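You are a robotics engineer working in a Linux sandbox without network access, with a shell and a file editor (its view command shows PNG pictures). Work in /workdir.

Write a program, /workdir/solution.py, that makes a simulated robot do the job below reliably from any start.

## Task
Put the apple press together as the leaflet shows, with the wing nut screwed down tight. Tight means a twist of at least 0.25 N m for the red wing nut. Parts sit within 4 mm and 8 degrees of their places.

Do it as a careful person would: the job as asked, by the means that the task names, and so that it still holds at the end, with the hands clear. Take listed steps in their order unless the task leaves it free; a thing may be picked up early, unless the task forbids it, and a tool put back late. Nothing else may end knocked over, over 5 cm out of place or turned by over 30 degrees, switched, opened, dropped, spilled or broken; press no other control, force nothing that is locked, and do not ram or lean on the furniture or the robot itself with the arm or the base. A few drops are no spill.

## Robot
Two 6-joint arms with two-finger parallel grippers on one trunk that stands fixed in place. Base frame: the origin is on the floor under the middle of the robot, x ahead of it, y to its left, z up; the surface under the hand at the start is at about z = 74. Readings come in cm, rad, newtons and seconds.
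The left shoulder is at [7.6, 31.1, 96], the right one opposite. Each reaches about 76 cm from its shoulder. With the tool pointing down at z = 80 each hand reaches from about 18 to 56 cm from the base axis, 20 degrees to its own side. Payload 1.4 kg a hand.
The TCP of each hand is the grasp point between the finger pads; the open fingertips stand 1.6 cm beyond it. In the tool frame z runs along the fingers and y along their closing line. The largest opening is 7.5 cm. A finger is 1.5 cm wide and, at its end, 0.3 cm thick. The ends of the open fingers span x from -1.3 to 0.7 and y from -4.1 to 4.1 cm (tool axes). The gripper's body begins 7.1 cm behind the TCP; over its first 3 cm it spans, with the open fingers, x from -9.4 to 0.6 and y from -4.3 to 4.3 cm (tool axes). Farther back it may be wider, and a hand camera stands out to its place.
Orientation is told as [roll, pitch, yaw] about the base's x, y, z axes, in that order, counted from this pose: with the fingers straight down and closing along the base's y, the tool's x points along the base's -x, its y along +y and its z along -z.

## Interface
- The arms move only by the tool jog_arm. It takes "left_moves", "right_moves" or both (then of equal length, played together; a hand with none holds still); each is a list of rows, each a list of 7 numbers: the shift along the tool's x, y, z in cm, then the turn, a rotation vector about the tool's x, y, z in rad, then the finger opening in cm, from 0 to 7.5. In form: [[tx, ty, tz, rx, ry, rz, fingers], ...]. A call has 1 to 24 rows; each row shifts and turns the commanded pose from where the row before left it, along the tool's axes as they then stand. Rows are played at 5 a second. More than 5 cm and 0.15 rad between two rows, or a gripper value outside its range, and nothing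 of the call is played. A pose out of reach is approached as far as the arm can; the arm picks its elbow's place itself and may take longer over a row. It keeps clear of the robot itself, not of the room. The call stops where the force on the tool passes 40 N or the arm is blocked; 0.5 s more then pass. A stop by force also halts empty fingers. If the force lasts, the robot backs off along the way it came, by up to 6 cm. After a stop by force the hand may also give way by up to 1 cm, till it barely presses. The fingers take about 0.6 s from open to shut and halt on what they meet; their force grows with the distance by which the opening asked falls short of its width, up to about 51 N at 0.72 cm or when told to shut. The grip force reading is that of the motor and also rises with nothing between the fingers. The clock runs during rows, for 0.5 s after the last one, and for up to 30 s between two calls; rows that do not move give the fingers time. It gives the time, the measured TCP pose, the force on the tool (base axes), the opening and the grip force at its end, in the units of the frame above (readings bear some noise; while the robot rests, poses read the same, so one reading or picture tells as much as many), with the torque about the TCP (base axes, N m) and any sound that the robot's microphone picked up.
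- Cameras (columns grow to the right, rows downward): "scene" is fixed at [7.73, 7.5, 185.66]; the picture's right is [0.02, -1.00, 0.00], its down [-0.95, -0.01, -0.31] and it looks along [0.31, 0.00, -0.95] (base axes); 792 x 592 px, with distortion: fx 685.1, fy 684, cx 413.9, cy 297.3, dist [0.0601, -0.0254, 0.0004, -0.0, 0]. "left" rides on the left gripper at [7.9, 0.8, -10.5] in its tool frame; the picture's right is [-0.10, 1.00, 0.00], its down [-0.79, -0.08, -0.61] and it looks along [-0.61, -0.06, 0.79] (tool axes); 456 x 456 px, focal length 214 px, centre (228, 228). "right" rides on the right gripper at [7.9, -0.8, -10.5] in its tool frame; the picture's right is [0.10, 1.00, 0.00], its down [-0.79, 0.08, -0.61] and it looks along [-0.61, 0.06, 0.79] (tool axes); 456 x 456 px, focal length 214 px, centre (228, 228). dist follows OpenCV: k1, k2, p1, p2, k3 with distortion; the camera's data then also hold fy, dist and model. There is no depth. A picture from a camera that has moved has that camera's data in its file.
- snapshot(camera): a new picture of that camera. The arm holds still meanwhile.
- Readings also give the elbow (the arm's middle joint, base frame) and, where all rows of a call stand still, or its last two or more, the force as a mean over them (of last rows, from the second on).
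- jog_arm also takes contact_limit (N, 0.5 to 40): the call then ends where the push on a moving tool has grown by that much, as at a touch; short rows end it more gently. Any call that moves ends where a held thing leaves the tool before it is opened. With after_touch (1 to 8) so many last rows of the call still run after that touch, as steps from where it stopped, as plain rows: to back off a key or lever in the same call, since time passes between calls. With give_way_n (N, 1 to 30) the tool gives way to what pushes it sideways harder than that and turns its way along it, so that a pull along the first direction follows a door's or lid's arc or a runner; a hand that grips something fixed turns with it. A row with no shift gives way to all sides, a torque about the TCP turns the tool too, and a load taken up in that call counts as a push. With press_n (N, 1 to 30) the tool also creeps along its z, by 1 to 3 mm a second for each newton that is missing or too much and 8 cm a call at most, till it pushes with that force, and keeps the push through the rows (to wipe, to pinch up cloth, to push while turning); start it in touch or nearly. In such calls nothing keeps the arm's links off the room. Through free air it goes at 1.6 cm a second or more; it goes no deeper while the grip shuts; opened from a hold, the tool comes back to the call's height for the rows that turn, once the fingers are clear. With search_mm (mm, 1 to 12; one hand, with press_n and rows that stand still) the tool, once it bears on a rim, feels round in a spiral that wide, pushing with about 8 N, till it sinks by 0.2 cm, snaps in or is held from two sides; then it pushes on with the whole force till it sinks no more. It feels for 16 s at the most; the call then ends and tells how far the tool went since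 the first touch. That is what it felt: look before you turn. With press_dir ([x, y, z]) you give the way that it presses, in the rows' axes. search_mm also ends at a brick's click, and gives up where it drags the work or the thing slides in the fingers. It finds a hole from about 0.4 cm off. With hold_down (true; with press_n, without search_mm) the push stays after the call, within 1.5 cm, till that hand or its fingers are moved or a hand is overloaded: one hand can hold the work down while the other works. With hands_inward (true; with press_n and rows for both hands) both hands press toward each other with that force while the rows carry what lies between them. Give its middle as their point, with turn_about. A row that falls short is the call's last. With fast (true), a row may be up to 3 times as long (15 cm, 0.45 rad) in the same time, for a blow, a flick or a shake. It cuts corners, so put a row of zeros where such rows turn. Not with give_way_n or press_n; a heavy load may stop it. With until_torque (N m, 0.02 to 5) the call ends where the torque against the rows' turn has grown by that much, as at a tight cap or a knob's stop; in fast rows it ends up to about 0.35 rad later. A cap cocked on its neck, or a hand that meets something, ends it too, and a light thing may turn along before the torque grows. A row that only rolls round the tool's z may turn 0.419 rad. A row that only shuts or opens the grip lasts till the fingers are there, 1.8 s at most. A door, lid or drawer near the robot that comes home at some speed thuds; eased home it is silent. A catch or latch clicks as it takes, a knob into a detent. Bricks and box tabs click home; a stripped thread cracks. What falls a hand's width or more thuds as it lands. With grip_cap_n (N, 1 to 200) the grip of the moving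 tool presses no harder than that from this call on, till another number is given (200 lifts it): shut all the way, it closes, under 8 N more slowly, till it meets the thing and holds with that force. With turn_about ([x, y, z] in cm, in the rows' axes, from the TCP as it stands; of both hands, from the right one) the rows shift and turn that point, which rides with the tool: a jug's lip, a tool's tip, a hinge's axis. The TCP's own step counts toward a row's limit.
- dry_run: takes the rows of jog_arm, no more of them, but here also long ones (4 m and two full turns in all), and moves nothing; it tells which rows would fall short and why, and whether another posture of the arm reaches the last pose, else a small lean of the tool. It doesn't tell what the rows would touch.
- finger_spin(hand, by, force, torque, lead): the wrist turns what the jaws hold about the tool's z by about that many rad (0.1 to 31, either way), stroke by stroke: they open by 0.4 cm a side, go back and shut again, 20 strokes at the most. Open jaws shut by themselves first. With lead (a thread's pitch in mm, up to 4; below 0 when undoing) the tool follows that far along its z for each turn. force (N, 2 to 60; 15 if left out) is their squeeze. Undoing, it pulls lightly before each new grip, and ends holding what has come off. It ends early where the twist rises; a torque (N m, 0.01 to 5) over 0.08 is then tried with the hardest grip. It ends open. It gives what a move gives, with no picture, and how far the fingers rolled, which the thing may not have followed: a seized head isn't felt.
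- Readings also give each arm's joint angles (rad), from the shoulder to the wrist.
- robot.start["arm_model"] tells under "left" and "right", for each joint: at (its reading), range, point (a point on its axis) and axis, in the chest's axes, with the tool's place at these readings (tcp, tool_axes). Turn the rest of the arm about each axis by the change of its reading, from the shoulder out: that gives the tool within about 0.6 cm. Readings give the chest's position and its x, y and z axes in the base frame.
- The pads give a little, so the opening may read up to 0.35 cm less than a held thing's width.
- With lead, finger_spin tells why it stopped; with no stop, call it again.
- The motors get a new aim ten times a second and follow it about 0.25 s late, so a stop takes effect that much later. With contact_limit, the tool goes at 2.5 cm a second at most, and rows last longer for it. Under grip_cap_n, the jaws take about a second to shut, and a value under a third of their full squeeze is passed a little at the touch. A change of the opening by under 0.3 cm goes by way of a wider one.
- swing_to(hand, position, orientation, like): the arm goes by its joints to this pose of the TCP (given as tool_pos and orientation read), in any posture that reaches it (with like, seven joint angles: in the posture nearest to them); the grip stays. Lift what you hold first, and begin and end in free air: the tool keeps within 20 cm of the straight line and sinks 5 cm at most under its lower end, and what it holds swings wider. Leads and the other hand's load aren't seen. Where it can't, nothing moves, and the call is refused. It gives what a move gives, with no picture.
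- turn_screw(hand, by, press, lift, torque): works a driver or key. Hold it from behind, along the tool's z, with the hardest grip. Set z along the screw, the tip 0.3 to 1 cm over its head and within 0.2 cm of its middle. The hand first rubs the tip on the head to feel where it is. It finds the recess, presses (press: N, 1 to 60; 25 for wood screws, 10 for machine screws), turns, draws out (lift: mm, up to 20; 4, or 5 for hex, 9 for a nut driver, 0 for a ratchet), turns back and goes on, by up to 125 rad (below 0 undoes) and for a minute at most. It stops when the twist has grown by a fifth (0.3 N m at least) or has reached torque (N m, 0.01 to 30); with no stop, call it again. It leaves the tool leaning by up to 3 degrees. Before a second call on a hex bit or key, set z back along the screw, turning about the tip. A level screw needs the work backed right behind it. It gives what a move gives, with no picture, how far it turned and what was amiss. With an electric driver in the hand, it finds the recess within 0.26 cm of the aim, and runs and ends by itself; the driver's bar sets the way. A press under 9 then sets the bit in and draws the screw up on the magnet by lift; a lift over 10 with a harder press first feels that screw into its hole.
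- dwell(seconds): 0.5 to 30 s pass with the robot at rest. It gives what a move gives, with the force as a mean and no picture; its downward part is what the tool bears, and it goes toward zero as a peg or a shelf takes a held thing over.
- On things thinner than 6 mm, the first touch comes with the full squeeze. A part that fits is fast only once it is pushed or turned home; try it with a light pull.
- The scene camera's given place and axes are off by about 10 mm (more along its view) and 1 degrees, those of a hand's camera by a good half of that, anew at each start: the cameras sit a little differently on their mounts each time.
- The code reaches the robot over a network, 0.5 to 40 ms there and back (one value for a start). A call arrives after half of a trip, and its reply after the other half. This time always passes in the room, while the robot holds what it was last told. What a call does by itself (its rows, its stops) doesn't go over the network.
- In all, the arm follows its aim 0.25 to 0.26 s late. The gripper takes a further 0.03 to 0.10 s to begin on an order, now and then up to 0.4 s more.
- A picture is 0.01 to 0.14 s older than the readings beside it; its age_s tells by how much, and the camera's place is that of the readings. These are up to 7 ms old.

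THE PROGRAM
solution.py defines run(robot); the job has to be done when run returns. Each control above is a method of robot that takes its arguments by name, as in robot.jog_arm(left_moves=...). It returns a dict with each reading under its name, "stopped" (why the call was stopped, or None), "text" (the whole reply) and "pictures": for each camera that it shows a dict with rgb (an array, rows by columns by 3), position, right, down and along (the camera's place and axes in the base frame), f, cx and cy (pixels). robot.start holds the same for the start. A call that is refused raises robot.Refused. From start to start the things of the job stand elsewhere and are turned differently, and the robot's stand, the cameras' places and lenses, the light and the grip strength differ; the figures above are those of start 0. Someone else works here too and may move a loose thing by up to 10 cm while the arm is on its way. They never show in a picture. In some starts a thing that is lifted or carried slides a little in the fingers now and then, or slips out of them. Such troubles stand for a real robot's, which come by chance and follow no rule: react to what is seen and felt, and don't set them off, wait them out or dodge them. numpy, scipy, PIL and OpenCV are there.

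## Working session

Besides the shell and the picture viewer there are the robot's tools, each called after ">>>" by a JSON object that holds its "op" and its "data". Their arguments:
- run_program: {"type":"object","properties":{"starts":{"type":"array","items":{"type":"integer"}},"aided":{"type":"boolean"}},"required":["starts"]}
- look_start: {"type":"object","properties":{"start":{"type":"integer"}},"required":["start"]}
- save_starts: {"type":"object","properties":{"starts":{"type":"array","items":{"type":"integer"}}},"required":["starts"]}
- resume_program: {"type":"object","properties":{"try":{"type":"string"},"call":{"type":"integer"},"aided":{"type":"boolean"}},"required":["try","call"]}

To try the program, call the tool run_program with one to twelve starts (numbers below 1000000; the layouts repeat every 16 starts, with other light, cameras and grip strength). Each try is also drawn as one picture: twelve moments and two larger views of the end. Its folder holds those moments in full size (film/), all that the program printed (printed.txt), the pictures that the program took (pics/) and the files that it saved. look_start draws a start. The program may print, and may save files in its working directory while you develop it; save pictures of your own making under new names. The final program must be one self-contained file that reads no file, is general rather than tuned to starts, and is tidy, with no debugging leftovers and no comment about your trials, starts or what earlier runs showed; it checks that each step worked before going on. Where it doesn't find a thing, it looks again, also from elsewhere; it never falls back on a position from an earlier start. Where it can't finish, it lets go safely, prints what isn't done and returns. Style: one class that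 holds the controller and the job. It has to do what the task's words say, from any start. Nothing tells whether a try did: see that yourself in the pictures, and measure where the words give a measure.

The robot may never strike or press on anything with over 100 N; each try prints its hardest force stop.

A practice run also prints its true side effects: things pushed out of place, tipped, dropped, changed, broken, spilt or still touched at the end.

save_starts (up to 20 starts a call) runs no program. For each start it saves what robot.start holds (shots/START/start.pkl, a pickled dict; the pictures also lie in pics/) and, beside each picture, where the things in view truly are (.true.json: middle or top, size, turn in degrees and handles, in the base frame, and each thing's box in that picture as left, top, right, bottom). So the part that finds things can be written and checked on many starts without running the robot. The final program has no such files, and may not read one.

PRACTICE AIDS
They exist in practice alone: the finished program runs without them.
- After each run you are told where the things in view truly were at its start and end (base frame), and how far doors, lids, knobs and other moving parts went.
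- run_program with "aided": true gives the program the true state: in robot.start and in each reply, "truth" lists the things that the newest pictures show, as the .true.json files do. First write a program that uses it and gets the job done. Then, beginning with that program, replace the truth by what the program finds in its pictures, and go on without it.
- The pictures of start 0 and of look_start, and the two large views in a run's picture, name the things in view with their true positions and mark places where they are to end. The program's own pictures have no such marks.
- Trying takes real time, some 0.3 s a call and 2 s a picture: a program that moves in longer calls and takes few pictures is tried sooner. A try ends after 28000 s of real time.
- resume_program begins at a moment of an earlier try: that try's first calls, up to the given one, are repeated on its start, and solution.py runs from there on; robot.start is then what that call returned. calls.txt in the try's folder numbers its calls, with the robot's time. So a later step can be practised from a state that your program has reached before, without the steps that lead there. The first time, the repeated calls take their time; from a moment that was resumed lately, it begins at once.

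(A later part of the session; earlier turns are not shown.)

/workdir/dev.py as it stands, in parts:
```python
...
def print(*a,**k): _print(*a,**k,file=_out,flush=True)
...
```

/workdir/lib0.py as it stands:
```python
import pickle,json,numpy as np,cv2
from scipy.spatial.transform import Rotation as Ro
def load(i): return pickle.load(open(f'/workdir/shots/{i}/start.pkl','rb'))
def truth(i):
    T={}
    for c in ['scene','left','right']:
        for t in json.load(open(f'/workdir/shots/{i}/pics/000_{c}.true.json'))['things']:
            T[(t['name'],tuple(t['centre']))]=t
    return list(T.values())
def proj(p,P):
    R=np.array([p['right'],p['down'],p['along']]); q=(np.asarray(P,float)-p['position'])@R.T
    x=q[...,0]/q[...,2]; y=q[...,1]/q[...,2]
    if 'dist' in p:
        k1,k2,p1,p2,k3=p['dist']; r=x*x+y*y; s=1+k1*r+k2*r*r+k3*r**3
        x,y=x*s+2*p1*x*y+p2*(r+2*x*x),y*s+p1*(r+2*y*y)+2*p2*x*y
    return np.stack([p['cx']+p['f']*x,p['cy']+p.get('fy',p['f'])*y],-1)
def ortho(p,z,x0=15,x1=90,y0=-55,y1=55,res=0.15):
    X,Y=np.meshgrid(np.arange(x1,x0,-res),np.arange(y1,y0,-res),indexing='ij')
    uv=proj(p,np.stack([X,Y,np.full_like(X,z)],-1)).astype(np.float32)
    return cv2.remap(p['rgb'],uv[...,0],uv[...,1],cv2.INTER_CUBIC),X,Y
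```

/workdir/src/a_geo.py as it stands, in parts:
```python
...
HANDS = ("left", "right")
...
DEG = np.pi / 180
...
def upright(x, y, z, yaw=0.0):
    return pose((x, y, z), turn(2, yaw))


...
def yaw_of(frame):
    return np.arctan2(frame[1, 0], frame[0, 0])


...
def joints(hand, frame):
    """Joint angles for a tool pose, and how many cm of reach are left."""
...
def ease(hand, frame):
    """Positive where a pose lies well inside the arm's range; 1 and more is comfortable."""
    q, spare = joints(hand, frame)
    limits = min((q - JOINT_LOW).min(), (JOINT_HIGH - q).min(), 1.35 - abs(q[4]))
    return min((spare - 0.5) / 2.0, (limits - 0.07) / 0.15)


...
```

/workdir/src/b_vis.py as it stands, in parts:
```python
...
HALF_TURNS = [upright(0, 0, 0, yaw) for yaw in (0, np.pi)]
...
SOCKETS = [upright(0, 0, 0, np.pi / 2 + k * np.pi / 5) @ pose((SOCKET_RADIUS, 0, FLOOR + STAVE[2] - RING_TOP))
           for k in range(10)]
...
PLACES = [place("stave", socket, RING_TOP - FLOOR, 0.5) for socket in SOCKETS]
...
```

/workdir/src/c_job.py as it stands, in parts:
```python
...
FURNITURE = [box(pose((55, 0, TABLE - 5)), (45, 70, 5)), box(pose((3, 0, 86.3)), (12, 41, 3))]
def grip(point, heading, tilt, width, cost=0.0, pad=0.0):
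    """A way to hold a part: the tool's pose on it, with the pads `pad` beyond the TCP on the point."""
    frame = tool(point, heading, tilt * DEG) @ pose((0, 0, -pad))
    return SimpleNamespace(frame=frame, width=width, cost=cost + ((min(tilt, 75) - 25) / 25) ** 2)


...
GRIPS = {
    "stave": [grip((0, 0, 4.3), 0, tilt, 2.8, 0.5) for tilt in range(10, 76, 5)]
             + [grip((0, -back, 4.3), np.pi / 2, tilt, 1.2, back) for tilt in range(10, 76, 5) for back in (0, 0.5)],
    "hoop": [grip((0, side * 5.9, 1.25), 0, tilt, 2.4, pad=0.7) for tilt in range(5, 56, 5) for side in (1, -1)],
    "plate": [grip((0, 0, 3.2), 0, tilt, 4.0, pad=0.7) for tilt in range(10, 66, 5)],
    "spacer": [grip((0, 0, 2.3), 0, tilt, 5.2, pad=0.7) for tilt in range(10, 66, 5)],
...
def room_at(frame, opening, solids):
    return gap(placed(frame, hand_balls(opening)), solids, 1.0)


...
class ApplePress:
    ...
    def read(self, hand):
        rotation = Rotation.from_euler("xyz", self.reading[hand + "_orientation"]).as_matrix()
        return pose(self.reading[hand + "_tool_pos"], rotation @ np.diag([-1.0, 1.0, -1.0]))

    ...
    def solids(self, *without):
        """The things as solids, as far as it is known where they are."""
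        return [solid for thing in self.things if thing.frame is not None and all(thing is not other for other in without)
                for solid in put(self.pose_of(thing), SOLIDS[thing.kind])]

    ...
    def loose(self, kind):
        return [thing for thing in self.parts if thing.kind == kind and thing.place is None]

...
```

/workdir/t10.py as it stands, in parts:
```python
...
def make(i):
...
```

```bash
            if here[2, 3] < 98:
                self.steer(hand, tool((*here[:2, 3], 99), 0, 15 * DEG), pace=2.5)
        others = self.parts[len(SOCKETS):]
        self.survey(*others)
        for hand in HANDS[::-1]:
            self.calibrate(hand)
        view = self.picture("scene")
        self.see_base(view)
        for thing in [self.leaflet, self.rack] + others:
            if thing.frame is not None:
                found = self.fit_thing(view, thing, thing.frame, spread((1.0, 1.0, 0.05), (0.003, 0.003, 0.03)))
                self.note(thing, on_table(view, found.frame, TABLE) if found.good else None)
        self.recover()
        outlines = np.vstack([skin(solid)[:, :2] for solid in self.solids(self.leaflet)])
        self.tabletop = cv2.convexHull(outlines.astype(np.float32))

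P
cat > src/d_job.py <<'P'
    # ------------------------------------------------------------ picking up and setting down

    def best_pick(self, hand, thing, hold):
        """The cost of taking a part with a grip, and the turn of the part's frame that suits it."""
        flips = [HERE] + [FLIPS[kind] for kind in FLIPS if kind == thing.kind and lean_of(thing.frame) > 0.5]
        obstacles, best = FURNITURE + self.solids(thing), (np.inf, HERE)
        for flip, turned in product(flips, TURNS[thing.kind]):
            frame = thing.frame @ flip @ turned @ hold.frame
            cost = strain(hand, frame, 3.5, lambda: room_at(frame, hold.width + 1.4, obstacles))
            best = (float(cost), flip @ turned) if cost < best[0] else best
        return best[0] + 3 * self.misses[hand, hold.frame.tobytes()], best[1]

    def pick(self, way):
        """Takes a part with a grip. Tells whether the hand has it."""
        hand, thing, hold = way.hand, way.thing, way.hold
        turned = self.best_pick(hand, thing, hold)[1]
        self.park(OTHER[hand])
        self.fingers(hand, hold.width + 1.6)
        if not self.travel(hand, shifted(thing.frame @ turned @ hold.frame, 3.6 * UP)):
            return False
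        target = self.rack if thing.slot is not None else thing
        doubt = spread((0.5, 0.5, 0.1), (0.004, 0.004, 0.04)) if lean_of(thing.frame) < 0.001 else spread(0.3, 0.04)
        for _ in range(3):
            before = thing.frame
            found = self.fit_thing(self.picture(hand), target, target.frame, doubt)
            self.note(target, found.frame if found.good else None)
            if not found.good:
                return False
            goal = thing.frame @ turned @ hold.frame
            self.steer(hand, shifted(goal, 2.9 * UP))
            if np.linalg.norm(thing.frame[:3, 3] - before[:3, 3]) < 1.0:
                break
        if self.steer(hand, goal, 1.0, 0.6, contact_limit=15):
            self.steer(hand, goal, 0.7)
            self.fingers(hand, 0)
        if not -0.45 < self.width(hand) - hold.width < 0.3:
            self.fingers(hand, hold.width + 1.6)
            self.rise(hand, 3.5)
            return False
        off = steps(inverse(self.where(hand)) @ goal) * [1, 0, 1, 0, 1, 0]
        thing.in_hand = thing.gripped = small(off) @ inverse(hold.frame)
        thing.hand, thing.slot, thing.width = hand, None, self.width(hand)
        return self.rise(hand, 3.0, 0.5)

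    def see_load(self, view, thing):
        """Fits a held part in its hand's picture: as it was gripped, or slid in the fingers. Tells whether it shows."""
        hand, screens, best = self.tool_in(view), self.screens(view, thing), None
        frame, axes = hand @ thing.gripped, turn(2, yaw_of(hand))
        for handicap, shift, lean in ((0, (0.12, 0.08, 0.07), 0.012), (0.12, (0.4, 0.1, 0.4), (0.05, 0.1, 0.02)),
                                      (0.2, (0.8, 0.1, 0.8), (0.08, 0.3, 0.03))):
            found = fit(view, frame, self.shape(thing), spread(shift, lean, axes, hand[:3, 3] - frame[:3, 3]), screens)
            found.merit -= handicap
            found.slid = handicap > 0
            best = found if best is None or found.merit > best.merit else best
        if best.share > 0.42:
            thing.in_hand = inverse(hand) @ best.frame
            thing.gripped = thing.in_hand if best.slid or thing.kind == "hoop" else thing.gripped
        return best.share > 0.42

    def lower(self, thing, goal, height, stride, gain):
        """Lowers a held part to a height over its goal, drawing it toward the goal's axis. Tells if nothing stops it."""
        def above(level):
            return self.as_read(hand, shifted(goal, level * UP) @ inverse(thing.in_hand))

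        hand = thing.hand
        if not hand:
            return False
        ordered = self.pose_of(thing)[2, 3] - goal[2, 3]
        while ordered > height + 0.03:
            step = np.clip(0.45 * (ordered - height), 0.12, stride) if gain is FREELY else stride
            following = max(height, ordered - step)
            nudge = nudge_between(above(ordered), above(following)) + gain * nudge_between(self.read(hand), above(ordered))
            ordered = following
            if not self.glide(hand, nudge, 0.25) or self.pose_of(thing)[2, 3] - goal[2, 3] - ordered > 0.85:
                return False
        return True

    def let_go(self, thing, frame, rise):
        hand = thing.hand
        self.note(thing, frame)
        self.fingers(hand, self.width(hand) + 0.9)
        self.rise(hand, rise, 0.7)

    def best_rest(self, hand, thing, hold):
        """The best free spot to leave a part on that is held like this: standing, about to, or else lying."""
        obstacles, best = FURNITURE + self.solids(thing), NO_WAY
        balls, heading = SKINS[thing.kind], np.arctan2(-hold.frame[0, 1], hold.frame[1, 1])
        spots = [np.array([x, y, TABLE + 1.0, 0]) for x, y in GRID[::10, ::10].reshape(-1, 2)
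                 if cv2.pointPolygonTest(self.tabletop, (x, y), True) > 2.5]
        spots.sort(key=lambda spot: np.hypot(spot[0] - 6, spot[1] - 30 * SIDE[hand]))
        size = np.linalg.norm(np.ptp(balls, axis=0)) / 2
        spots = [spot for spot in spots if gap(spot[None], obstacles[2:], 20.0) > min(size, 7.2) + 1.0]
        leans = {0: 0.0, 90: 40.0} if thing.kind == "stave" else {0: 0.0, 15: 2.0, 30: 6.0, 90: 40.0}
        for (rank, spot), lean, askew in product(enumerate(spots[:16]), leans, (0, 0.5, -0.5, 1.0, -1.0)):
            price = leans[lean] + 0.2 * rank + abs(askew)
            if price < best.cost:
                attitude = turn(2, bearing(hand, spot) + askew) @ turn(1, lean * DEG) @ turn(2, -heading)
                rest = pose((*spot[:2], TABLE - (balls[:, :3] @ attitude[2]).min()), attitude)
                frame = rest @ hold.frame
                cost = price + strain(hand, frame, 3.5, lambda: room_at(frame, hold.width + 0.9, obstacles))
                best = SimpleNamespace(cost=cost, frame=rest) if cost < best.cost else best
        return best

    def set_down(self, thing):
        """Leaves a held part on the table. Tells whether it was put there."""
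        hand = thing.hand
        rest = self.best_rest(hand, thing, SimpleNamespace(frame=inverse(thing.in_hand), width=thing.width))
        if rest is NO_WAY or not self.travel(hand, shifted(rest.frame, 3.0 * UP) @ inverse(thing.in_hand)):
            return False
        self.see_load(self.picture(hand), thing)
        self.steer(hand, shifted(rest.frame, 1.6 * UP) @ inverse(thing.in_hand))
        self.lower(thing, rest.frame, 0.5, 0.5, FREELY)
        self.lower(thing, rest.frame, -0.5, 0.35, GUIDED)
        if not thing.hand:
            return False
        self.let_go(thing, rest.frame if lean_of(rest.frame) < 0.001 else None, 3.5)
        return True

    def plan_move(self, thing):
        """The best way to take up a part that lies awkwardly, so that it can be left handier."""
        best = NO_WAY
        for hand, hold in product(HANDS, GRIPS[thing.kind] + LOW_GRIPS[thing.kind]):
            cost = self.best_pick(hand, thing, hold)[0] + hold.cost
            cost += self.best_rest(hand, thing, hold).cost if cost < best.cost else 0
            best = SimpleNamespace(cost=cost, thing=thing, hand=hand, hold=hold) if cost < best.cost else best
        return best

    # ------------------------------------------------------------ putting in

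    def plan_part(self, thing, number):
        """The best hand and grip to bring a round part to its place, how it is turned there and how early it is let go."""
        target, best = PLACES[number], NO_WAY
        obstacles, is_nut = FURNITURE + self.solids(thing), thing is self.nut
        lowest = 0.25 if thing.kind == "hoop" else 0.0
        levels = np.linspace(max(target.mouth - 1.3, lowest), lowest, int(target.mouth) + 1)
        for hand, hold in product(HANDS, GRIPS[thing.kind]):
            price, taken = self.best_pick(hand, thing, hold)
            for turned in ALL_TURNS if price + hold.cost < best.cost else []:
                seat = self.base.frame @ target.frame @ turned
                if min(ease(hand, shifted(seat @ hold.frame, (target.mouth + 1.3) * UP)),
                       ease(hand, seat @ upright(0, 0, 0, -FIRST_TURN * is_nut) @ hold.frame)) < 0:
                    continue
                swing = abs(wrap(yaw_of(seat) - yaw_of(thing.frame @ taken)))
                for level in levels:
                    frame = shifted(seat @ hold.frame, level * UP)
                    cost = strain(hand, frame, target.mouth + 1.3 - level, room_at(frame, hold.width + 0.8, obstacles))
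                    if not np.isfinite(cost):
                        break
                    cost += price + hold.cost + 0.5 * level + 0.3 * swing
                    if cost < best.cost:
                        best = SimpleNamespace(cost=cost, thing=thing, hand=hand, hold=hold, place=number, turned=turned,
                                               early=level)
        return best

    def plan_stave(self, staves):
        """The best way to set one of the staves, with the cost of then filling the other sockets in their best order."""
        free, loose = self.open_places(), self.loose("stave")
        seated = [box(self.base.frame @ SOCKETS[number], STAVE) for number in free]
        filled = (np.arange(1 << len(free))[:, None] >> np.arange(len(free))) & 1
        lasting, costs, ways = FURNITURE + self.solids(*loose), np.full(filled.shape, DEAD_END), []
        for hand, hold in product(HANDS, GRIPS["stave"] + LOW_GRIPS["stave"] * (staves[0].slot is None)):
            picks = {id(stave): self.best_pick(hand, stave, hold)[0] for stave in loose}
            if not np.isfinite(min(picks.values())):
                continue
            stave = min(staves, key=lambda stave: picks[id(stave)] - 0.2 * SIDE[hand] * stave.frame[1, 3])
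            waiting = [box(other.frame, STAVE) for other in loose if other is not stave]
            usual = np.minimum(sorted(picks.values())[:3], 6).mean()
            for k, turned, early in product(range(len(free)), HALF_TURNS, (0.0, 0.6)):
                frame = shifted(seated[k].frame @ turned @ hold.frame, early * UP)
                if ease(hand, frame) < 0:
                    continue
                balls = placed(frame, hand_balls(hold.width + 0.8))
                room, price = gap(balls, lasting, 1.0), hold.cost + (hand == "right") + 1.5 * early
                rooms = np.where(filled & (np.arange(len(free)) != k), gaps(balls, seated, 1.0), room).min(1)
                costs[:, k] = np.minimum(costs[:, k], price + usual + strain(hand, frame, 2.8 - early, np.minimum(rooms, room)))
                room = min(room, gap(np.vstack([balls, placed(seated[k].frame, SKINS["stave"])]), waiting, 1.0))
                ways.append(SimpleNamespace(cost=price + picks[id(stave)] + strain(hand, frame, 2.8 - early, room),
                                            thing=stave, hand=hand, hold=hold, place=free[k], turned=turned, early=early))
        to_go = np.zeros(len(filled))
        for state in range(len(filled) - 2, -1, -1):
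            to_go[state] = min(costs[state, k] + to_go[state | 1 << k] for k in np.flatnonzero(1 - filled[state]))
        for way in ways:
            way.cost += to_go[1 << free.index(way.place)]
        return min(ways, key=lambda way: way.cost, default=NO_WAY)

    def sight(self, way, pressing=False):
        """Looks at the held part and at the base. Gives the pose of the part's place, or None if the part is gone."""
        if not way.thing.hand:
            return None
        view = self.picture(way.hand)
        base = self.see_base(view, pressing)
        if not self.see_load(view, way.thing):
            return None
        return (self.base.frame if base is None else base) @ PLACES[way.place].frame @ way.turned

    def insert(self, way):
        """Starts the held part into its place, trying it a little to this side and that. Gives the place's pose, or None."""
        hand, thing, mouth = way.hand, way.thing, PLACES[way.place].mouth
        goal = self.base.frame @ PLACES[way.place].frame @ way.turned
        depth = max(way.early, mouth - 1.7)
        if not self.travel(hand, shifted(goal, (mouth + 1.3) * UP) @ inverse(thing.in_hand)):
            return None
        for offset in TRIES:
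            goal = self.sight(way)
            if goal is None:
                break
            goal = shifted(goal, turn(2, yaw_of(self.where(hand))) @ np.r_[offset, 0])
            hover = shifted(goal, (mouth + 1.1) * UP) @ inverse(thing.in_hand)
            self.steer(hand, hover)
            self.lower(thing, goal, mouth + 0.2, 0.35, FREELY)
            if thing is self.nut:
                if self.thread_on(goal):
                    return goal
            elif self.lower(thing, goal, depth or -0.3, 0.35, GUIDED):
                seen = self.sight(way, pressing=True)
                if seen is not None and self.pose_of(thing)[2, 3] - seen[2, 3] < (mouth + depth) / 2:
                    return seen
            self.steer(hand, hover)
        return None

    def centre(self, way, goal):
        """Brings the hoop, which has play on the staves, onto the axis of the press."""
        for _ in range(5):
            miss = (goal - self.pose_of(way.thing))[:2, 3]
            if np.linalg.norm(miss) < 0.07:
                return
            self.glide(way.hand, np.r_[miss, 0, 0, 0, 0], 0.25)
            goal = self.sight(way, pressing=True)
            if goal is None:
                return

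    def seated(self, way):
        """Looks whether a part that has been let go sits in its place, or has sunk out of sight toward it."""
        thing, target, view = way.thing, PLACES[way.place], self.picture(way.hand)
        base = self.see_base(view)
        drift = HERE if base is None else base @ inverse(self.base.frame)
        fits = [self.fit_thing(view, thing, shifted(drift @ thing.frame, level * UP), spread((0.12, 0.12, 0.4), 0.02))
                for level in np.arange(0, way.early + 1.0, 1.2)]
        found = max(fits, key=lambda found: found.merit)
        if found.good:
            self.note(thing, inverse(drift) @ found.frame)
        elif fits[0].count > 40 and fits[0].share < 0.4 and target.mouth < 7:
            self.note(thing, None)
            return False
        return self.judge(thing)

    def install(self, way):
        """Brings a part to its place. Tells whether it then sits there."""
        thing = way.thing
        goal = self.insert(way) if self.pick(way) else None
        if goal is not None and thing.kind == "hoop":
            self.centre(way, goal)
        elif goal is not None and thing.kind not in ("stave", "nut"):
            self.lower(thing, goal, way.early or -0.4, 1.0, 0.0)
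        if goal is None or not thing.hand:
            return False
        seat = self.base.frame @ PLACES[way.place].frame
        clear = 0 if thing.kind in ("stave", "hoop") else SPINDLE_TOP + 3.0 - self.where(way.hand)[2, 3]
        self.let_go(thing, upright(*seat[:3, 3], yaw_of(self.pose_of(thing))), max(3.3, clear))
        return self.judge(thing) if thing is self.nut else self.seated(way)

    # ------------------------------------------------------------ the wing nut

    def swivel(self, hand, angle, pace, **options):
        """Turns the hand about the spindle, by `pace` to a row."""
        start, axis = self.where(hand), self.base.frame
        arc = [self.as_read(hand, axis @ upright(0, 0, 0, part) @ inverse(axis) @ start)
               for part in np.linspace(0, angle, int(abs(angle) / pace) + 2)]
        return self.play(hand, [nudged(self.aim[hand], nudge_between(arc[0], frame)) for frame in arc[1:]], **options)

    def thread_on(self, goal):
        """Turns the held nut on the spindle's tip under a light push. Tells whether it then stands a pull."""
        hand = self.nut.hand
        if not hand:
            return False
        self.lower(self.nut, goal, -0.4, 0.3, GUIDED)
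        self.swivel(hand, -FIRST_TURN, 4 * DEG)
        before = self.where(hand)[2, 3]
        self.rise(hand, 1.2, 0.3)
        if self.nut.hand and self.where(hand)[2, 3] - before < 0.6:
            return self.rise(hand, -0.8, 0.3)
        self.rise(hand, 0.6)
        return False

    def plan_strokes(self):
        """The hand, its grip and the heading from which it best turns the nut by a quarter."""
        def cost(hand, hold, heading):
            return hold.cost + sum(strain(hand, upright(*self.nut.frame[:2, 3], NUT_SEAT, heading - part * DEG)
                                          @ hold.frame, 1.2, 1.0) for part in (-8, 45, 96))

        return min(product(HANDS, STROKE_GRIPS, np.arange(-60, 150, 5) * DEG), key=lambda way: cost(*way))

    def see_nut(self, hand, doubt):
        """Notes how the nut on the spindle is turned and how high it is. Tells whether it shows."""
        view = self.picture(hand)
        found = self.fit_thing(view, self.nut, self.nut.frame, spread((0.05, 0.05, 0.1), (0.003, 0.003, doubt)))
        if found.share > 0.42:
            self.nut.frame = upright(*found.frame[:3, 3], yaw_of(found.frame))
        return found.share > 0.42

    def stroke(self, hand, angle, twists):
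        """Turns the gripped nut; once it bears, in small steps with the twist read at rest. Tells whether it is tight."""
        nut, before = self.nut, yaw_of(self.where(hand))
        running = np.median(twists or [0.1])
        pace = 7 * DEG if nut.frame[2, 3] > NUT_SEAT + 0.12 else 3 * DEG
        free = self.swivel(hand, -angle, pace, until_torque=0.3)
        twist = self.reading[hand + "_ft_torque"][2]
        if free and twist < running + 0.15:
            twists.append(twist)
        for _ in range(0 if free else 60):
            if twist > running + TIGHT or wrap(before - yaw_of(self.where(hand))) > angle:
                break
            self.swivel(hand, -2 * DEG, DEG)
            twist = self.reading[hand + "_ft_torque"][2]
        turned = wrap(yaw_of(self.where(hand)) - before)
        nut.frame = nut.frame @ upright(0, 0, PITCH * turned / (2 * np.pi), turned)
        return twist > running + TIGHT

    def screw_down(self):
        """Turns the nut down by quarters, holding it by hub and by wing tips in turn. Tells whether it is tight."""
        hand, hold, first = self.plan_strokes()
        self.park(OTHER[hand])
        self.fingers(hand, OPEN)
        nut, twists, unsure, tight, unseen = self.nut, [], False, False, 0
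        if not self.travel(hand, shifted(upright(*nut.frame[:3, 3], first) @ hold.frame, 3.5 * UP)):
            return False
        for count in range(45):
            heading = first + 5 * DEG - (first + 5 * DEG - yaw_of(nut.frame)) % (np.pi / 2)
            frame = upright(*nut.frame[:3, 3], heading) @ hold.frame
            self.swivel(hand, wrap(yaw_of(frame) - yaw_of(self.where(hand))), 7 * DEG)
            self.steer(hand, frame, 0.8)
            by_hub = abs(wrap(heading - yaw_of(nut.frame), np.pi)) < 1
            if unsure or count % 4 < 2 and by_hub or nut.frame[2, 3] < NUT_SEAT + 0.03:
                unseen = 0 if self.see_nut(hand, 0.6 if unsure else 0.1) else unseen + 1
                unsure = abs(wrap(heading - yaw_of(nut.frame), np.pi / 2)) > 6 * DEG
                if unseen == 4:
                    self.note(nut, None)
                    break
                if unsure:
                    continue
            self.fingers(hand, 0)
            unsure = abs(self.width(hand) - (2.5 if by_hub else 5.95)) > 0.2
            tight = not unsure and self.stroke(hand, heading - first + 91 * DEG, twists)
            self.fingers(hand, OPEN)
            if tight:
                break
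        self.rise(hand, 4.0)
        if tight and nut.frame[2, 3] > NUT_SEAT + 0.3:
            raise RuntimeError("the nut bears too high on the spindle")
        return tight

    # ------------------------------------------------------------ the job

    def advance(self):
        """Takes the next step of the leaflet, or first makes its part handier. Tells whether that worked."""
        free = self.open_places()
        if not free:
            self.tight = self.screw_down()
            return self.tight
        kind = PLACES[free[0]].kind
        for things in [[thing] for thing in self.loose(kind) if thing.slot is None] + [self.racked()] * bool(self.racked()):
            way = self.plan_stave(things) if kind == "stave" else self.plan_part(things[0], free[0])
            if way.cost >= DEAD_END and things[0].slot is None:
                way = self.plan_move(things[0])
            if np.isfinite(way.cost):
                worked = self.install(way) if hasattr(way, "place") else self.pick(way) and self.set_down(way.thing)
                self.misses[way.hand, way.hold.frame.tobytes()] += not worked
                return worked
        raise RuntimeError(f"neither hand can get at the {kind}")

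    def recover(self):
        """Frees the hands and finds whatever is lost."""
        for thing in self.parts:
            for _ in range(3):
                if thing.hand and not self.set_down(thing) and thing.hand:
                    self.rise(thing.hand, 2.0, contact_limit=15)
            if thing.hand:
                raise RuntimeError(f"there is no way to set the {thing.kind} down")
        if self.leaflet.frame is None or self.rack.frame is None:
            self.survey()
        for thing in self.parts:
            if thing.frame is None:
                self.hunt(thing)

    def build(self):
        self.begin()
        for _ in range(3 * len(PLACES)):
            self.advance()
            if self.tight:
                return
            self.recover()
        raise RuntimeError("too many steps have gone wrong")

    def stand_clear(self):
        """Lowers whatever is held till it bears, lets it go and takes the hands away."""
        for hand in HANDS:
            for thing in self.load(hand):
                self.rise(hand, TABLE - 0.5 - placed(self.pose_of(thing), SKINS[thing.kind])[:, 2].min(), contact_limit=8)
                if thing.hand:
                    self.let_go(thing, self.pose_of(thing), 4.0)
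            self.park(hand)

    def undone(self):
        missing = Counter(thing.kind for thing in self.parts if thing.place is None)
        return [f"{count} x {kind} not in place" for kind, count in missing.items()] + ["nut not tight"] * (not self.tight)
P
cat > src/z_run.py <<'P'


def run(robot):
    press = ApplePress(robot)
    try:
        press.build()
    except (RuntimeError, robot.Refused) as trouble:
        print(f"Stopped, as {trouble}. Not done: {', '.join(press.undone())}.")
    press.stand_clear()
P
sed -i 's/^from itertools import product/from collections import Counter\nfrom itertools import product/' src/a_geo.py
python3 - <<'P'
s=open('/workdir/dev.py').read()
head=s[:s.index("class Dev(ApplePress):")]
open('/workdir/dev.py','w').write(head+'''class Dev(ApplePress):
    def picture(self,name):
        flush();v=super().picture(name);v.n=self.robot.n;os.makedirs('raw',exist_ok=True);cv2.imwrite('raw/%03d_%s.png'%(v.n,name),v.rgb[...,::-1].astype(np.uint8))
        LOG.append(dict(n=v.n,tag='picture',name=name,given=v.given,errors=self.errors.copy(),mount=self.mount,width={h:self.width(h) for h in HANDS},truth=self.robot.truth));return v
    def travel(self,hand,frame):
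        t=time.time();r=super().travel(hand,frame)
        print('  travel',self.robot.n,hand,frame[:3,3],r,'%.1fs'%(time.time()-t),'t=%.0f'%self.reading['time'],'off',nudge_between(frame,self.where(hand))*[1,1,1,57.3,57.3,57.3]);return r
    def tru(self,name,near=None):
        L=[t for t in self.robot.truth or [] if name in t['name']]
        if near is not None and L: L=[min(L,key=lambda t:np.linalg.norm(np.array(t['centre'])-near))]
        return [(t['centre'],t['yaw'],t['tilt']) for t in L]
    def pick(self,way):
        print('PICK',self.robot.n,way.thing.kind,way.hand,'w',way.hold.width,'tilt',round(np.arccos(-way.hold.frame[2,2])/DEG),'place',getattr(way,'place','move'),'early %.1f'%getattr(way,'early',0),'cost %.1f'%way.cost,way.thing.frame[:3,3])
        r=super().pick(way);print('  picked',r,self.width(way.hand));return r
    def insert(self,way):
        r=super().insert(way);print('  inserted',self.robot.n,r is not None);return r
    def sight(self,way,pressing=False):
        g=way.thing.gripped;r=super().sight(way,pressing)
        if r is not None: print('   sight',self.robot.n,'press' if pressing else 'free',nudge_between(r,self.pose_of(way.thing))*MM,'slid' if g is not way.thing.gripped and way.thing.kind!='hoop' else '',self.tru(way.thing.kind,self.pose_of(way.thing)[:3,3]))
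        return r
    def lower(self,thing,goal,height,stride,gain):
        r=super().lower(thing,goal,height,stride,gain)
        if thing.hand: print('   lower',round(height*10,1),r,nudge_between(goal,self.pose_of(thing))*MM,self.reading[thing.hand+'_force'])
        return r
    def swivel(self,hand,angle,pace,**o):
        r=super().swivel(hand,angle,pace,**o)
        if self.width(hand)<7 and self.nut.frame is not None: print('   swivel',self.robot.n,round(angle*57.3),r,self.width(hand),self.reading[hand+'_ft_torque'][2],self.nut.frame[:3,3],round(yaw_of(self.nut.frame)*57.3))
        return r
    def fingers(self,hand,opening):
        super().fingers(hand,opening)
        if not opening and self.nut.place and abs(self.width(hand)-2.45)>.1 and abs(self.width(hand)-5.93)>.1: print('   shut',self.robot.n,self.width(hand),self.reading[hand+'_grip_force'])
    def see_nut(self,hand,doubt):
        r=super().see_nut(hand,doubt);print('   nut',r,self.nut.frame[:3,3],round(yaw_of(self.nut.frame)*57.3),self.tru('nut'));return r
    def judge(self,thing):
        f=thing.frame;r=super().judge(thing);print('  judge',r,thing.kind,f[:3,3],'base',self.base.frame[:2,3],'lean %.1f'%(lean_of(f)*57.3),self.tru(thing.kind,f[:3,3]));return r
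    def set_down(self,thing):
        print('NOTE setdown@%d'%self.robot.n);r=super().set_down(thing);print('NOTE',r);return r
    def hunt(self,thing):
        print('NOTE HUNT %s@%d'%(thing.kind,self.robot.n));self.keep('hunt%d'%self.robot.n);super().hunt(thing)
        print('NOTE found@%d'%self.robot.n,thing.frame[:3,3],'lean %.0f'%(lean_of(thing.frame)*57.3),self.tru(thing.kind,thing.frame[:3,3]))
    def identify(self,thing,spot):
        print('NOTE id',spot.round());return super().identify(thing,spot)
    def advance(self):
        f=self.open_places()
        if not f or f[0]>9 or len(f)==10: self.keep(str(f[0]) if f else 'screw')
        t=time.time();r=super().advance();print('  step',r,'%.0f s'%(time.time()-t));return r
    def keep(self,tag):
        flush();d={k:v for k,v in vars(self).items() if k not in('robot','reading')}
        pickle.dump((self.robot.n,d),open('state_%s.pkl'%tag,'wb'));pickle.dump(LOG,open('log.pkl','wb'));print('KEPT',tag,'call',self.robot.n)
    def report(self):
        for h in HANDS:
            e=self.errors[ERRORS[h]];print(h,'q',e[:6]*57.3,'sag',e[6:9]*1e4,'sh',e[9:12],'he',e[12:15],e[15:]*57.3)
        print('base',self.base.frame[:3,3],yaw_of(self.base.frame)*57.3)
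def resumed(robot,path):
    n,d=pickle.load(open('/workdir/runs/'+path,'rb'));j=Dev.__new__(Dev);vars(j).update(d);j.robot=Spy(robot,n);j.reading=robot.start;return j
def finish(j,job):
    t=time.time()
    try: job();print('DONE')
    except RuntimeError as e: print('FAILED',e);_print('FAILED',e)
    except Exception:
        import traceback;print('FAILED',traceback.format_exc().replace('\\n',' | '));raise
    finally: j.keep('end');j.report();print('real %.0f s sim %.0f s'%(time.time()-t,j.reading['time']))
    j.stand_clear()
def go_on(j):
    for _ in range(30):
        j.recover();j.advance()
        if j.tight: return
''')
open('/workdir/x9.py','w').write('''def run(robot):
    j=Dev(Spy(robot));finish(j,j.build)
''')
P
./build.sh; cat > t10.py <<'P'
# offline planning test on all layouts
import time,sys,json
exec(open('solution.py').read())
from lib0 import truth,load
np.set_printoptions(suppress=True,precision=1,linewidth=200)
B=json.load(open('bases.json'))
KIND={'beech stave':('stave',0),'steel hoop':('hoop',.95),'round pressing plate':('plate',2.15),'spacer block':('spacer',1.75),'brass thrust collar':('collar',.6),'red wing nut':('nut',1.5)}
class R: Refused=Exception
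def make(i):
    r=R();r.start=load(i);j=ApplePress(r);j.reading=dict(r.start)
    for h in HANDS: setp(j,h,tool((24, 47 * SIDE[h], 104), 0.7 * SIDE[h], 15 * DEG))
    v=view_of(r.start['pictures']['scene']);v.name='scene';j.first_base=HERE
    b=B[str(i)];j.note(j.base,upright(b[0],b[1],RING_TOP));j.first_base=j.base.frame
    j.find(v,j.leaflet);j.find(v,j.rack);T=truth(i)
    for t in j.parts[10:]:
        c=[x for x in T if KIND.get(x['name'],[0])[0]==t.kind and all(o.frame is None or o.kind!=t.kind or np.linalg.norm(o.frame[:2,3]-x['centre'][:2])>1 for o in j.parts)]
        j.note(t,upright(*c[0]['centre'][:2],TABLE,np.radians(c[0]['yaw'])) if c else upright(40,-12,TABLE))
    j.tabletop=cv2.convexHull(np.vstack([skin(s)[:, :2] for s in j.solids(j.leaflet)]).astype(np.float32))
    return j
def setp(j,h,f):
    j.reading[h+'_tool_pos']=f[:3,3];j.reading[h+'_orientation']=Rotation.from_matrix(f[:3,:3]@np.diag([-1.,1,-1])).as_euler('xyz');j.aim[h]=f
def trav(j,h,f):
    t=time.time();c=route(h,j.where(h),f,j.balls(h),j.obstacles(h),.15*len(j.load(h)),j.random);setp(j,h,f)
    return ('FAIL' if c is None else '%dc'%len(c))+('/%.0fs'%(time.time()-t) if time.time()-t>1.5 else '')
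if __name__=='__main__':
  for i in map(int,sys.argv[1:]):
    j=make(i);out=[]
    while j.open_places():
        fr=j.open_places();k=PLACES[fr[0]].kind;t=time.time()
        w=j.plan_stave(j.racked()) if k=='stave' else j.plan_part(j.loose(k)[0],fr[0]);dt=time.time()-t
        if not np.isfinite(w.cost): out.append(k+' NOWAY');th=j.loose(k)[0];th.slot=None;th.place=fr[0];th.frame=j.base.frame@PLACES[fr[0]].frame;continue
        h,th=w.hand,w.thing;o=OTHER[h];a=trav(j,o,tool((24, 47 * SIDE[o], 104), 0.7 * SIDE[o], 15 * DEG)) if j.where(o)[2,3]<103 else ''
        j.opening[h]=j.reading[h+'_gripper_width']=w.hold.width+1.6;g=th.frame@j.best_pick(h,th,w.hold)[1]@w.hold.frame
        b=trav(j,h,shifted(g,3.6*UP));th.hand=h;th.slot=None;th.in_hand=inverse(w.hold.frame);j.opening[h]=0;j.reading[h+'_gripper_width']=w.hold.width
        seat=j.base.frame@PLACES[w.place].frame@w.turned;c=trav(j,h,shifted(seat,(PLACES[w.place].mouth+1.3)*UP)@w.hold.frame)
        j.note(th,seat);th.place=w.place;j.reading[h+'_gripper_width']=w.hold.width+.9
        setp(j,h,shifted(seat@w.hold.frame,(3.3+w.early if w.place<11 else max(3.3,94.75-(seat@w.hold.frame)[2,3]))*UP))
        out.append('%s%s%d:%.0f%s %s'%(w.place if k=='stave' else k[:3]+' ',h[0]+('T' if w.hold.width==1.2 else ''),round(np.arccos(-w.hold.frame[2,2])/DEG),w.cost,' e%.1f'%w.early if w.early else '',','.join(x for x in(a,b,c) if 'F' in x or '/' in x))+(' plan%.0fs'%dt if dt>6 else ''))
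    h,hold,first=j.plan_strokes();print(i,'|'.join(out),'| strokes',h,round(np.arccos(-hold.frame[2,2])/DEG),round(first/DEG),flush=True)
P
export OMP_NUM_THREADS=1 OPENBLAS_NUM_THREADS=1; (timeout 560 python3 t10.py 0 1 2 3 4 5 6 7 > o1.txt 2>&1 &  timeout 560 python3 t10.py 8 9 10 11 12 13 14 15 > o2.txt 2>&1; wait); cat o1.txt o2.txt
```

```text
0 7l40:9 7c/3s|6rT50:6 6c/3s|1lT25:3 |0lT25:3 |2lT25:3 6c/2s|8lT40:3 |5lT45:2 6c/2s|3lT25:0 5c/2s|4lT30:0 4c/2s|9lT30:0 |hoo l25:4 e0.2 |pla r25:3 e4.8 |spa r30:2 e2.7 |spa r25:0 |col r25:3 e0.6 |nut r25:3  | strokes right 30 75
1 7rT75:22 5c/2s|8lT65:1007 |9lT40:1004 |0lT35:1003 |5lT45:1003 5c/3s|4lT35:1003 5c/2s|2l25:1002 |3lT30:1001 5c/2s|1lT35:1001 |stave NOWAY|hoo l35:4 e0.2 |pla r55:5 e6.7 |spa r50:4 e3.6 |spa r50:2 |col l45:5 e0.6 |nut r50:5  | strokes left 55 20
2 4lT45:14 |5rT25:14 |6rT30:15 |7rT45:14 e0.6 |8lT60:12 |9lT45:9 |1l35:8 |2rT35:5 3c/2s|0lT40:3 e0.6 |3lT40:2 e0.6 3c/2s|hoo l40:4 e0.2 |pla r30:3 e5.7 |spa r30:1 e2.7 |spa r30:0 |col r30:4 e0.6 |nut r40:4  | strokes right 40 70
3 1lT25:8 |0lT25:8 |2lT25:7 5c/4s|3lT25:7 4c/4s|7l40:7 5c/3s|6rT30:5 7c/2s|5lT45:4 4c/2s|8lT40:2 |9lT30:1 5c/3s|4lT30:0 4c/2s|hoo l20:4 e0.2 |pla r25:3 e4.8 |spa r25:1 e2.7 |spa r25:0 |col r25:3 e0.6 |nut r25:4  | strokes right 30 75
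4 7rT70:33 6c/2s|6rT75:28 4c/2s|5lT65:22 5c/3s|8lT70:19 |4lT45:15 |9lT50:14 |0lT45:12 |2l35:11 |3lT45:10 e0.6 6c/3s|1lT65:8 e0.6 |hoo l45:5 e0.2 |pla r45:4 e6.7 |spa r45:3 e3.6 |spa r45:1 |col r40:5 e0.6 |nut r45:4  | strokes right 60 70
5 7rT50:14 5c/2s|6rT45:12 4c/2s|5lT55:10 6c/4s|8lT55:8 |4lT35:6 |9lT40:6 |0lT35:5 |2l25:5 |3lT30:4 3c/2s|1lT50:3 e0.6 |hoo l35:4 e0.2 |pla r35:3 e5.7 |spa r35:2 e2.7 |spa r35:0 |col r30:4 e0.6 |nut r35:3  | strokes right 45 75
6 7l35:5 |6lT55:4 5c/3s|1lT25:2 |0lT25:2 |2lT25:2 5c/3s|3lT25:2 6c/2s|4lT25:2 6c/4s|5lT30:2 4c/2s|8lT45:2 5c/2s|9lT30:0 |hoo l25:4 e0.2 |pla l50:4 e6.7 |spa l30:1 e2.7 |spa r50:1 |col l45:7 e0.6 |nut l40:4  | strokes left 35 25
7 1lT25:7 |0lT25:6 |2lT25:6 5c/3s|3lT25:6 5c/3s|5lT45:6 5c/4s|6rT25:5 5c/2s|7rT35:4 |8lT40:2 |4lT30:0 6c/2s|9lT30:0 3c/2s|hoo l25:4 e0.2 |pla r25:3 e4.8 |spa r30:1 e2.7 |spa r25:0 |col r25:3 e0.6 |nut r30:6  | strokes right 30 75
8 7rT70:26 5c/2s|6rT75:22 4c/2s|2l30:14 |8lT70:13 |9lT45:9 |0lT35:8 |5lT55:7 4c/2s|4lT40:5 4c/2s|3lT35:5 6c/2s|1lT50:3 e0.6 |hoo l40:4 e0.2 |pla r50:4 e6.7 |spa r50:3 e3.6 |spa r50:1 |col r45:5 e0.6 |nut l45:4  | strokes left 65 15
9 2lT25:5 |1lT25:5 |3lT25:5 5c/5s|0lT25:5 |7l35:5 5c/3s|6rT35:3 |5lT35:1 5c/2s|4lT30:1 4c/2s|8lT35:1 6c/2s|9lT30:0 3c/2s|hoo l15:3 e0.2 |pla r30:3 e5.7 |spa r30:1 e2.7 |spa r30:0 |col r30:4 e0.6 |nut r30:3  | strokes left 35 10
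10 1lT25:4 |0lT25:4 |2lT25:4 5c/3s|3lT25:3 5c/3s|9lT25:3 |5lT35:5 6c/3s|8lT30:4 4c/2s|6rT25:5 4c/2s|7rT25:3 4c/2s|4lT25:0 3c/3s|hoo l10:3 e0.2 |pla r20:2 e4.8 |spa r15:1 e1.8 |spa r35:0 |col l25:3 e0.6 |nut r15:3  | strokes right 25 80
11 1lT25:5 |7l35:5 5c/3s|6lT55:4 4c/3s|0lT25:2 |8lT45:2 4c/2s|2lT25:1 5c/3s|9lT30:1 6c/2s|3lT25:0 6c/2s|4lT25:0 4c/2s|5lT30:0 5c/2s|hoo l10:3 e0.2 |pla l30:3 e5.7 |spa r50:3 e3.6 |spa l40:0 |col l40:5 e0.6 |nut r50:4  | strokes left 35 25
12 1lT25:6 |0lT25:6 |2lT25:6 5c/3s|3lT25:6 5c/5s|9lT25:6 4c/2s|5lT35:8 5c/2s|4lT30:7 3c/2s|7l35:8 4c/3s|6rT25:3 6c/4s|8lT25:2 3c/2s|hoo l10:3 e0.2 |pla r20:2 e4.8 |spa r25:1 e2.7 |spa r25:0 |col r15:3 e0.6 |nut l35:4  | strokes right 25 80
13 1lT25:7 |0lT25:7 |2lT25:7 5c/3s|5lT35:9 5c/3s|6rT20:9 7c/4s|7rT30:7 |3lT20:6 6c/3s|4lT20:6 5c/2s|9lT20:4 5c/2s|8lT25:4 5c/2s|hoo l10:3 e0.2 |pla r20:2 e4.8 |spa r25:1 e2.7 |spa r25:0 |col r15:3 e0.6 |nut NOWAY | strokes right 25 80
14 7l40:14 |6rT70:10 7c/3s|1lT30:3 |2lT25:3 5c/2s|3lT25:3 6c/3s|0lT25:3 |8lT40:3 |5lT45:2 3c/3s|4lT30:0 4c/2s|9lT30:0 5c/2s|hoo l25:4 e0.2 |pla r25:3 e4.8 |spa r55:6 e3.6 |spa r30:0 |col r25:3 e0.6 |nut r25:3  | strokes right 30 75
15 1lT25:11 |0lT25:11 |2lT25:10 5c/4s|3lT25:10 5c/2s|7l40:10 7c/3s|6rT45:5 5c/2s|5lT45:5 6c/2s|8lT40:4 |4lT30:3 5c/2s|9lT25:1 5c/2s|hoo l25:4 e0.2 |pla r25:3 e4.8 |spa r30:1 e2.7 |spa r25:0 |collar NOWAY|nut r25:3  | strokes right 30 75
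```

```bash
cd /workdir; cat > t11.py <<'P'
import sys;sys.argv=sys.argv[:1]
exec(open('t10.py').read())
j=make(15);c=j.loose('collar')[0];print(c.frame[:3,3],j.leaflet.frame[:3,3],yaw_of(j.leaflet.frame)/DEG)
for built in(0,1):
  if built:
    for k,t in enumerate(j.parts[:14]): t.slot=None;t.place=k;t.frame=j.base.frame@PLACES[k].frame
  obs=FURNITURE+j.solids(c)
  for h in HANDS:
    for tilt in range(30,66,5):
        row=[]
        for hd in range(-75,76,15):
            f=upright(*c.frame[:3,3],hd*DEG)@grip((0,0,.95),0,tilt,3.6,pad=1.1).frame
            if joints(h,f)[1]>-1.5: row.append('%d:%.1f/%.1f'%(hd,joints(h,f)[1],room_at(f,5,obs)))
        if row: print(built,h,tilt,*row)
j=make(1)
for k in(5,6,7,8):
  for h in HANDS:
    r=[]
    for hold in GRIPS['stave']+[grip((0,0,4.3),np.pi/2,t,1.2) for t in(80,85)]:
      for tn in HALF_TURNS:
        f=j.base.frame@SOCKETS[k]@tn@hold.frame;q,sp=joints(h,f)
        if sp>-1 and abs(q[5])<2 and (hold.width>2 or abs(hold.frame[1,3])<.1):
            rm=room_at(f,hold.width+.8,FURNITURE+j.solids())
            if rm>-.3: r.append('%s%d:%.1f,%.1f,%.1f'%('T' if hold.width<2 else 'W',round(np.arccos(-hold.frame[2,2])/DEG),sp,ease(h,f),rm))
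    print(k,h,*r)
P
python3 t11.py
```

```text
[63.  1. 74.] [65.4  2.9 74. ] 2.4823969003953033
0 left 35 -60:-1.4/-0.6 -45:-0.1/-1.0 -30:0.4/-1.1 -15:0.2/-1.0 0:-0.8/-1.0
0 left 40 -60:0.3/-0.5 -45:1.8/-1.1 -30:2.4/-1.3 -15:2.2/-2.4 0:1.0/-2.4 15:-1.0/-2.4
0 left 45 -75:-0.8/-0.0 -60:1.9/-0.7 -45:3.6/-1.3 -30:4.3/-1.5 -15:4.0/-3.5 0:2.7/-3.7 15:0.4/-3.7
0 left 50 -75:0.4/-0.0 -60:3.4/-0.6 -45:5.3/-1.6 -30:6.0/-1.7 -15:5.7/-3.4 0:4.3/-5.1 15:1.7/-5.1
0 left 55 -75:1.5/-0.8 -60:4.7/-0.8 -45:6.8/-1.7 -30:7.6/-2.1 -15:7.2/-3.4 0:5.7/-3.8 15:3.0/-3.8 30:-1.1/-3.8
0 left 60 -75:2.5/-2.2 -60:5.9/-2.2 -45:8.1/-2.2 -30:9.0/-2.5 -15:8.6/-2.6 0:6.9/-3.5 15:4.1/-3.5 30:-0.2/-3.5
0 left 65 -75:3.4/-3.6 -60:6.9/-3.6 -45:9.1/-3.6 -30:10.1/-3.6 -15:9.7/-3.6 0:8.0/-3.6 15:5.0/-3.6 30:0.6/-3.6
0 right 35 15:-0.8/-1.9 30:-0.5/-1.0 45:-0.9/-1.0
0 right 40 0:-0.1/-2.4 15:1.2/-2.4 30:1.5/-2.4 45:1.0/-2.4 60:-0.4/-1.7
0 right 45 -15:-0.8/-3.5 0:1.6/-3.7 15:3.0/-3.7 30:3.4/-3.7 45:2.8/-3.7 60:1.2/-1.6 75:-1.4/-1.4
0 right 50 -15:0.5/-3.4 0:3.1/-5.1 15:4.7/-5.1 30:5.1/-5.1 45:4.5/-5.1 60:2.7/-1.7 75:-0.1/-1.7
0 right 55 -15:1.7/-3.4 0:4.6/-3.8 15:6.2/-3.8 30:6.7/-3.8 45:6.0/-3.8 60:4.1/-2.1 75:1.0/-2.1
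0 right 60 -15:2.8/-2.6 0:5.8/-3.5 15:7.5/-3.5 30:8.0/-3.5 45:7.3/-3.5 60:5.3/-2.5 75:2.0/-2.2
0 right 65 -30:-0.9/-3.6 -15:3.7/-3.6 0:6.8/-3.6 15:8.6/-3.6 30:9.2/-3.6 45:8.4/-3.6 60:6.3/-3.6 75:3.0/-3.6
1 left 35 -60:-1.4/-0.6 -45:-0.1/-1.0 -30:0.4/-1.1 -15:0.2/-1.0 0:-0.8/-1.6
1 left 40 -60:0.3/-0.5 -45:1.8/-1.1 -30:2.4/-1.3 -15:2.2/-2.4 0:1.0/-2.4 15:-1.0/-2.6
1 left 45 -75:-0.8/-0.0 -60:1.9/-0.7 -45:3.6/-1.3 -30:4.3/-1.5 -15:4.0/-3.5 0:2.7/-3.7 15:0.4/-3.7
1 left 50 -75:0.4/-0.0 -60:3.4/-0.6 -45:5.3/-1.6 -30:6.0/-1.7 -15:5.7/-3.4 0:4.3/-5.1 15:1.7/-5.1
1 left 55 -75:1.5/-0.8 -60:4.7/-0.8 -45:6.8/-1.7 -30:7.6/-2.1 -15:7.2/-3.4 0:5.7/-3.8 15:3.0/-3.8 30:-1.1/-3.8
1 left 60 -75:2.5/-2.2 -60:5.9/-2.2 -45:8.1/-2.2 -30:9.0/-2.5 -15:8.6/-2.6 0:6.9/-3.5 15:4.1/-3.9 30:-0.2/-3.5
1 left 65 -75:3.4/-3.6 -60:6.9/-3.6 -45:9.1/-3.6 -30:10.1/-3.6 -15:9.7/-3.6 0:8.0/-3.6 15:5.0/-3.8 30:0.6/-3.6
1 right 35 15:-0.8/-2.7 30:-0.5/-1.3 45:-0.9/-2.1
1 right 40 0:-0.1/-2.4 15:1.2/-2.6 30:1.5/-2.6 45:1.0/-2.4 60:-0.4/-1.7
1 right 45 -15:-0.8/-3.5 0:1.6/-3.7 15:3.0/-3.7 30:3.4/-3.7 45:2.8/-3.7 60:1.2/-1.6 75:-1.4/-1.4
1 right 50 -15:0.5/-3.4 0:3.1/-5.1 15:4.7/-5.1 30:5.1/-5.1 45:4.5/-5.1 60:2.7/-1.7 75:-0.1/-1.7
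1 right 55 -15:1.7/-3.4 0:4.6/-3.8 15:6.2/-3.8 30:6.7/-3.8 45:6.0/-3.8 60:4.1/-2.1 75:1.0/-2.1
1 right 60 -15:2.8/-2.6 0:5.8/-3.5 15:7.5/-3.9 30:8.0/-3.5 45:7.3/-3.9 60:5.3/-2.5 75:2.0/-2.2
1 right 65 -30:-0.9/-3.6 -15:3.7/-3.6 0:6.8/-3.6 15:8.6/-3.8 30:9.2/-3.6 45:8.4/-3.6 60:6.3/-3.6 75:3.0/-3.6
5 left T35:-0.4,-0.5,1.0 T40:1.5,0.5,1.0 T45:3.3,1.4,1.0 T50:5.0,2.3,1.0 T55:6.7,3.1,1.0 T60:8.3,3.9,1.0 T65:9.7,4.6,1.0 T70:11.0,4.5,1.0 T75:12.0,4.3,1.0 T80:12.9,4.2,1.0 T85:13.4,3.5,1.0
5 right W55:-1.0,-0.7,1.0 W60:-0.0,-0.5,1.0 W65:1.0,0.2,1.0 W70:2.1,0.8,1.0 W75:3.2,0.6,1.0 T35:-0.7,-0.6,1.0 T40:1.1,0.3,1.0 T45:2.9,1.2,1.0 T50:4.7,2.1,1.0 T55:6.3,2.9,1.0 T60:7.9,3.7,1.0 T65:9.3,4.4,1.0 T70:10.6,4.5,1.0 T75:11.7,4.3,1.0 T80:12.5,4.1,1.0 T85:13.0,3.6,1.0
6 left W40:-0.7,-0.6,0.7 W45:1.1,0.3,0.3 W50:2.8,1.2,-0.3 T75:0.1,-0.2,1.0 T80:1.4,0.0,1.0 T85:2.6,-0.3,1.0
6 right T40:-0.7,-0.6,1.0 T45:1.3,0.4,1.0 T50:3.2,1.3,1.0 T55:5.0,2.3,1.0 T60:6.7,3.1,1.0 T65:8.2,3.9,1.0 T70:9.6,4.5,1.0 T75:10.7,5.1,1.0 T80:11.5,4.7,1.0 T85:12.1,3.6,1.0
7 left W40:-0.1,-0.5,0.7 W45:1.9,0.7,0.3 W50:3.9,1.7,-0.3
7 right T65:0.3,-0.1,1.0 T70:1.5,0.5,1.0 T75:2.5,1.0,1.0 T80:3.3,1.4,1.0 T85:3.9,1.7,1.0
8 left W45:0.1,-0.2,0.3 W50:1.7,0.6,-0.3 T55:0.2,-0.1,1.0 T60:1.5,0.5,1.0 T65:2.7,1.1,1.0 T70:3.9,1.7,1.0 T75:5.0,1.6,1.0 T80:6.0,1.3,1.0 T85:6.6,1.0,1.0
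8 right
```

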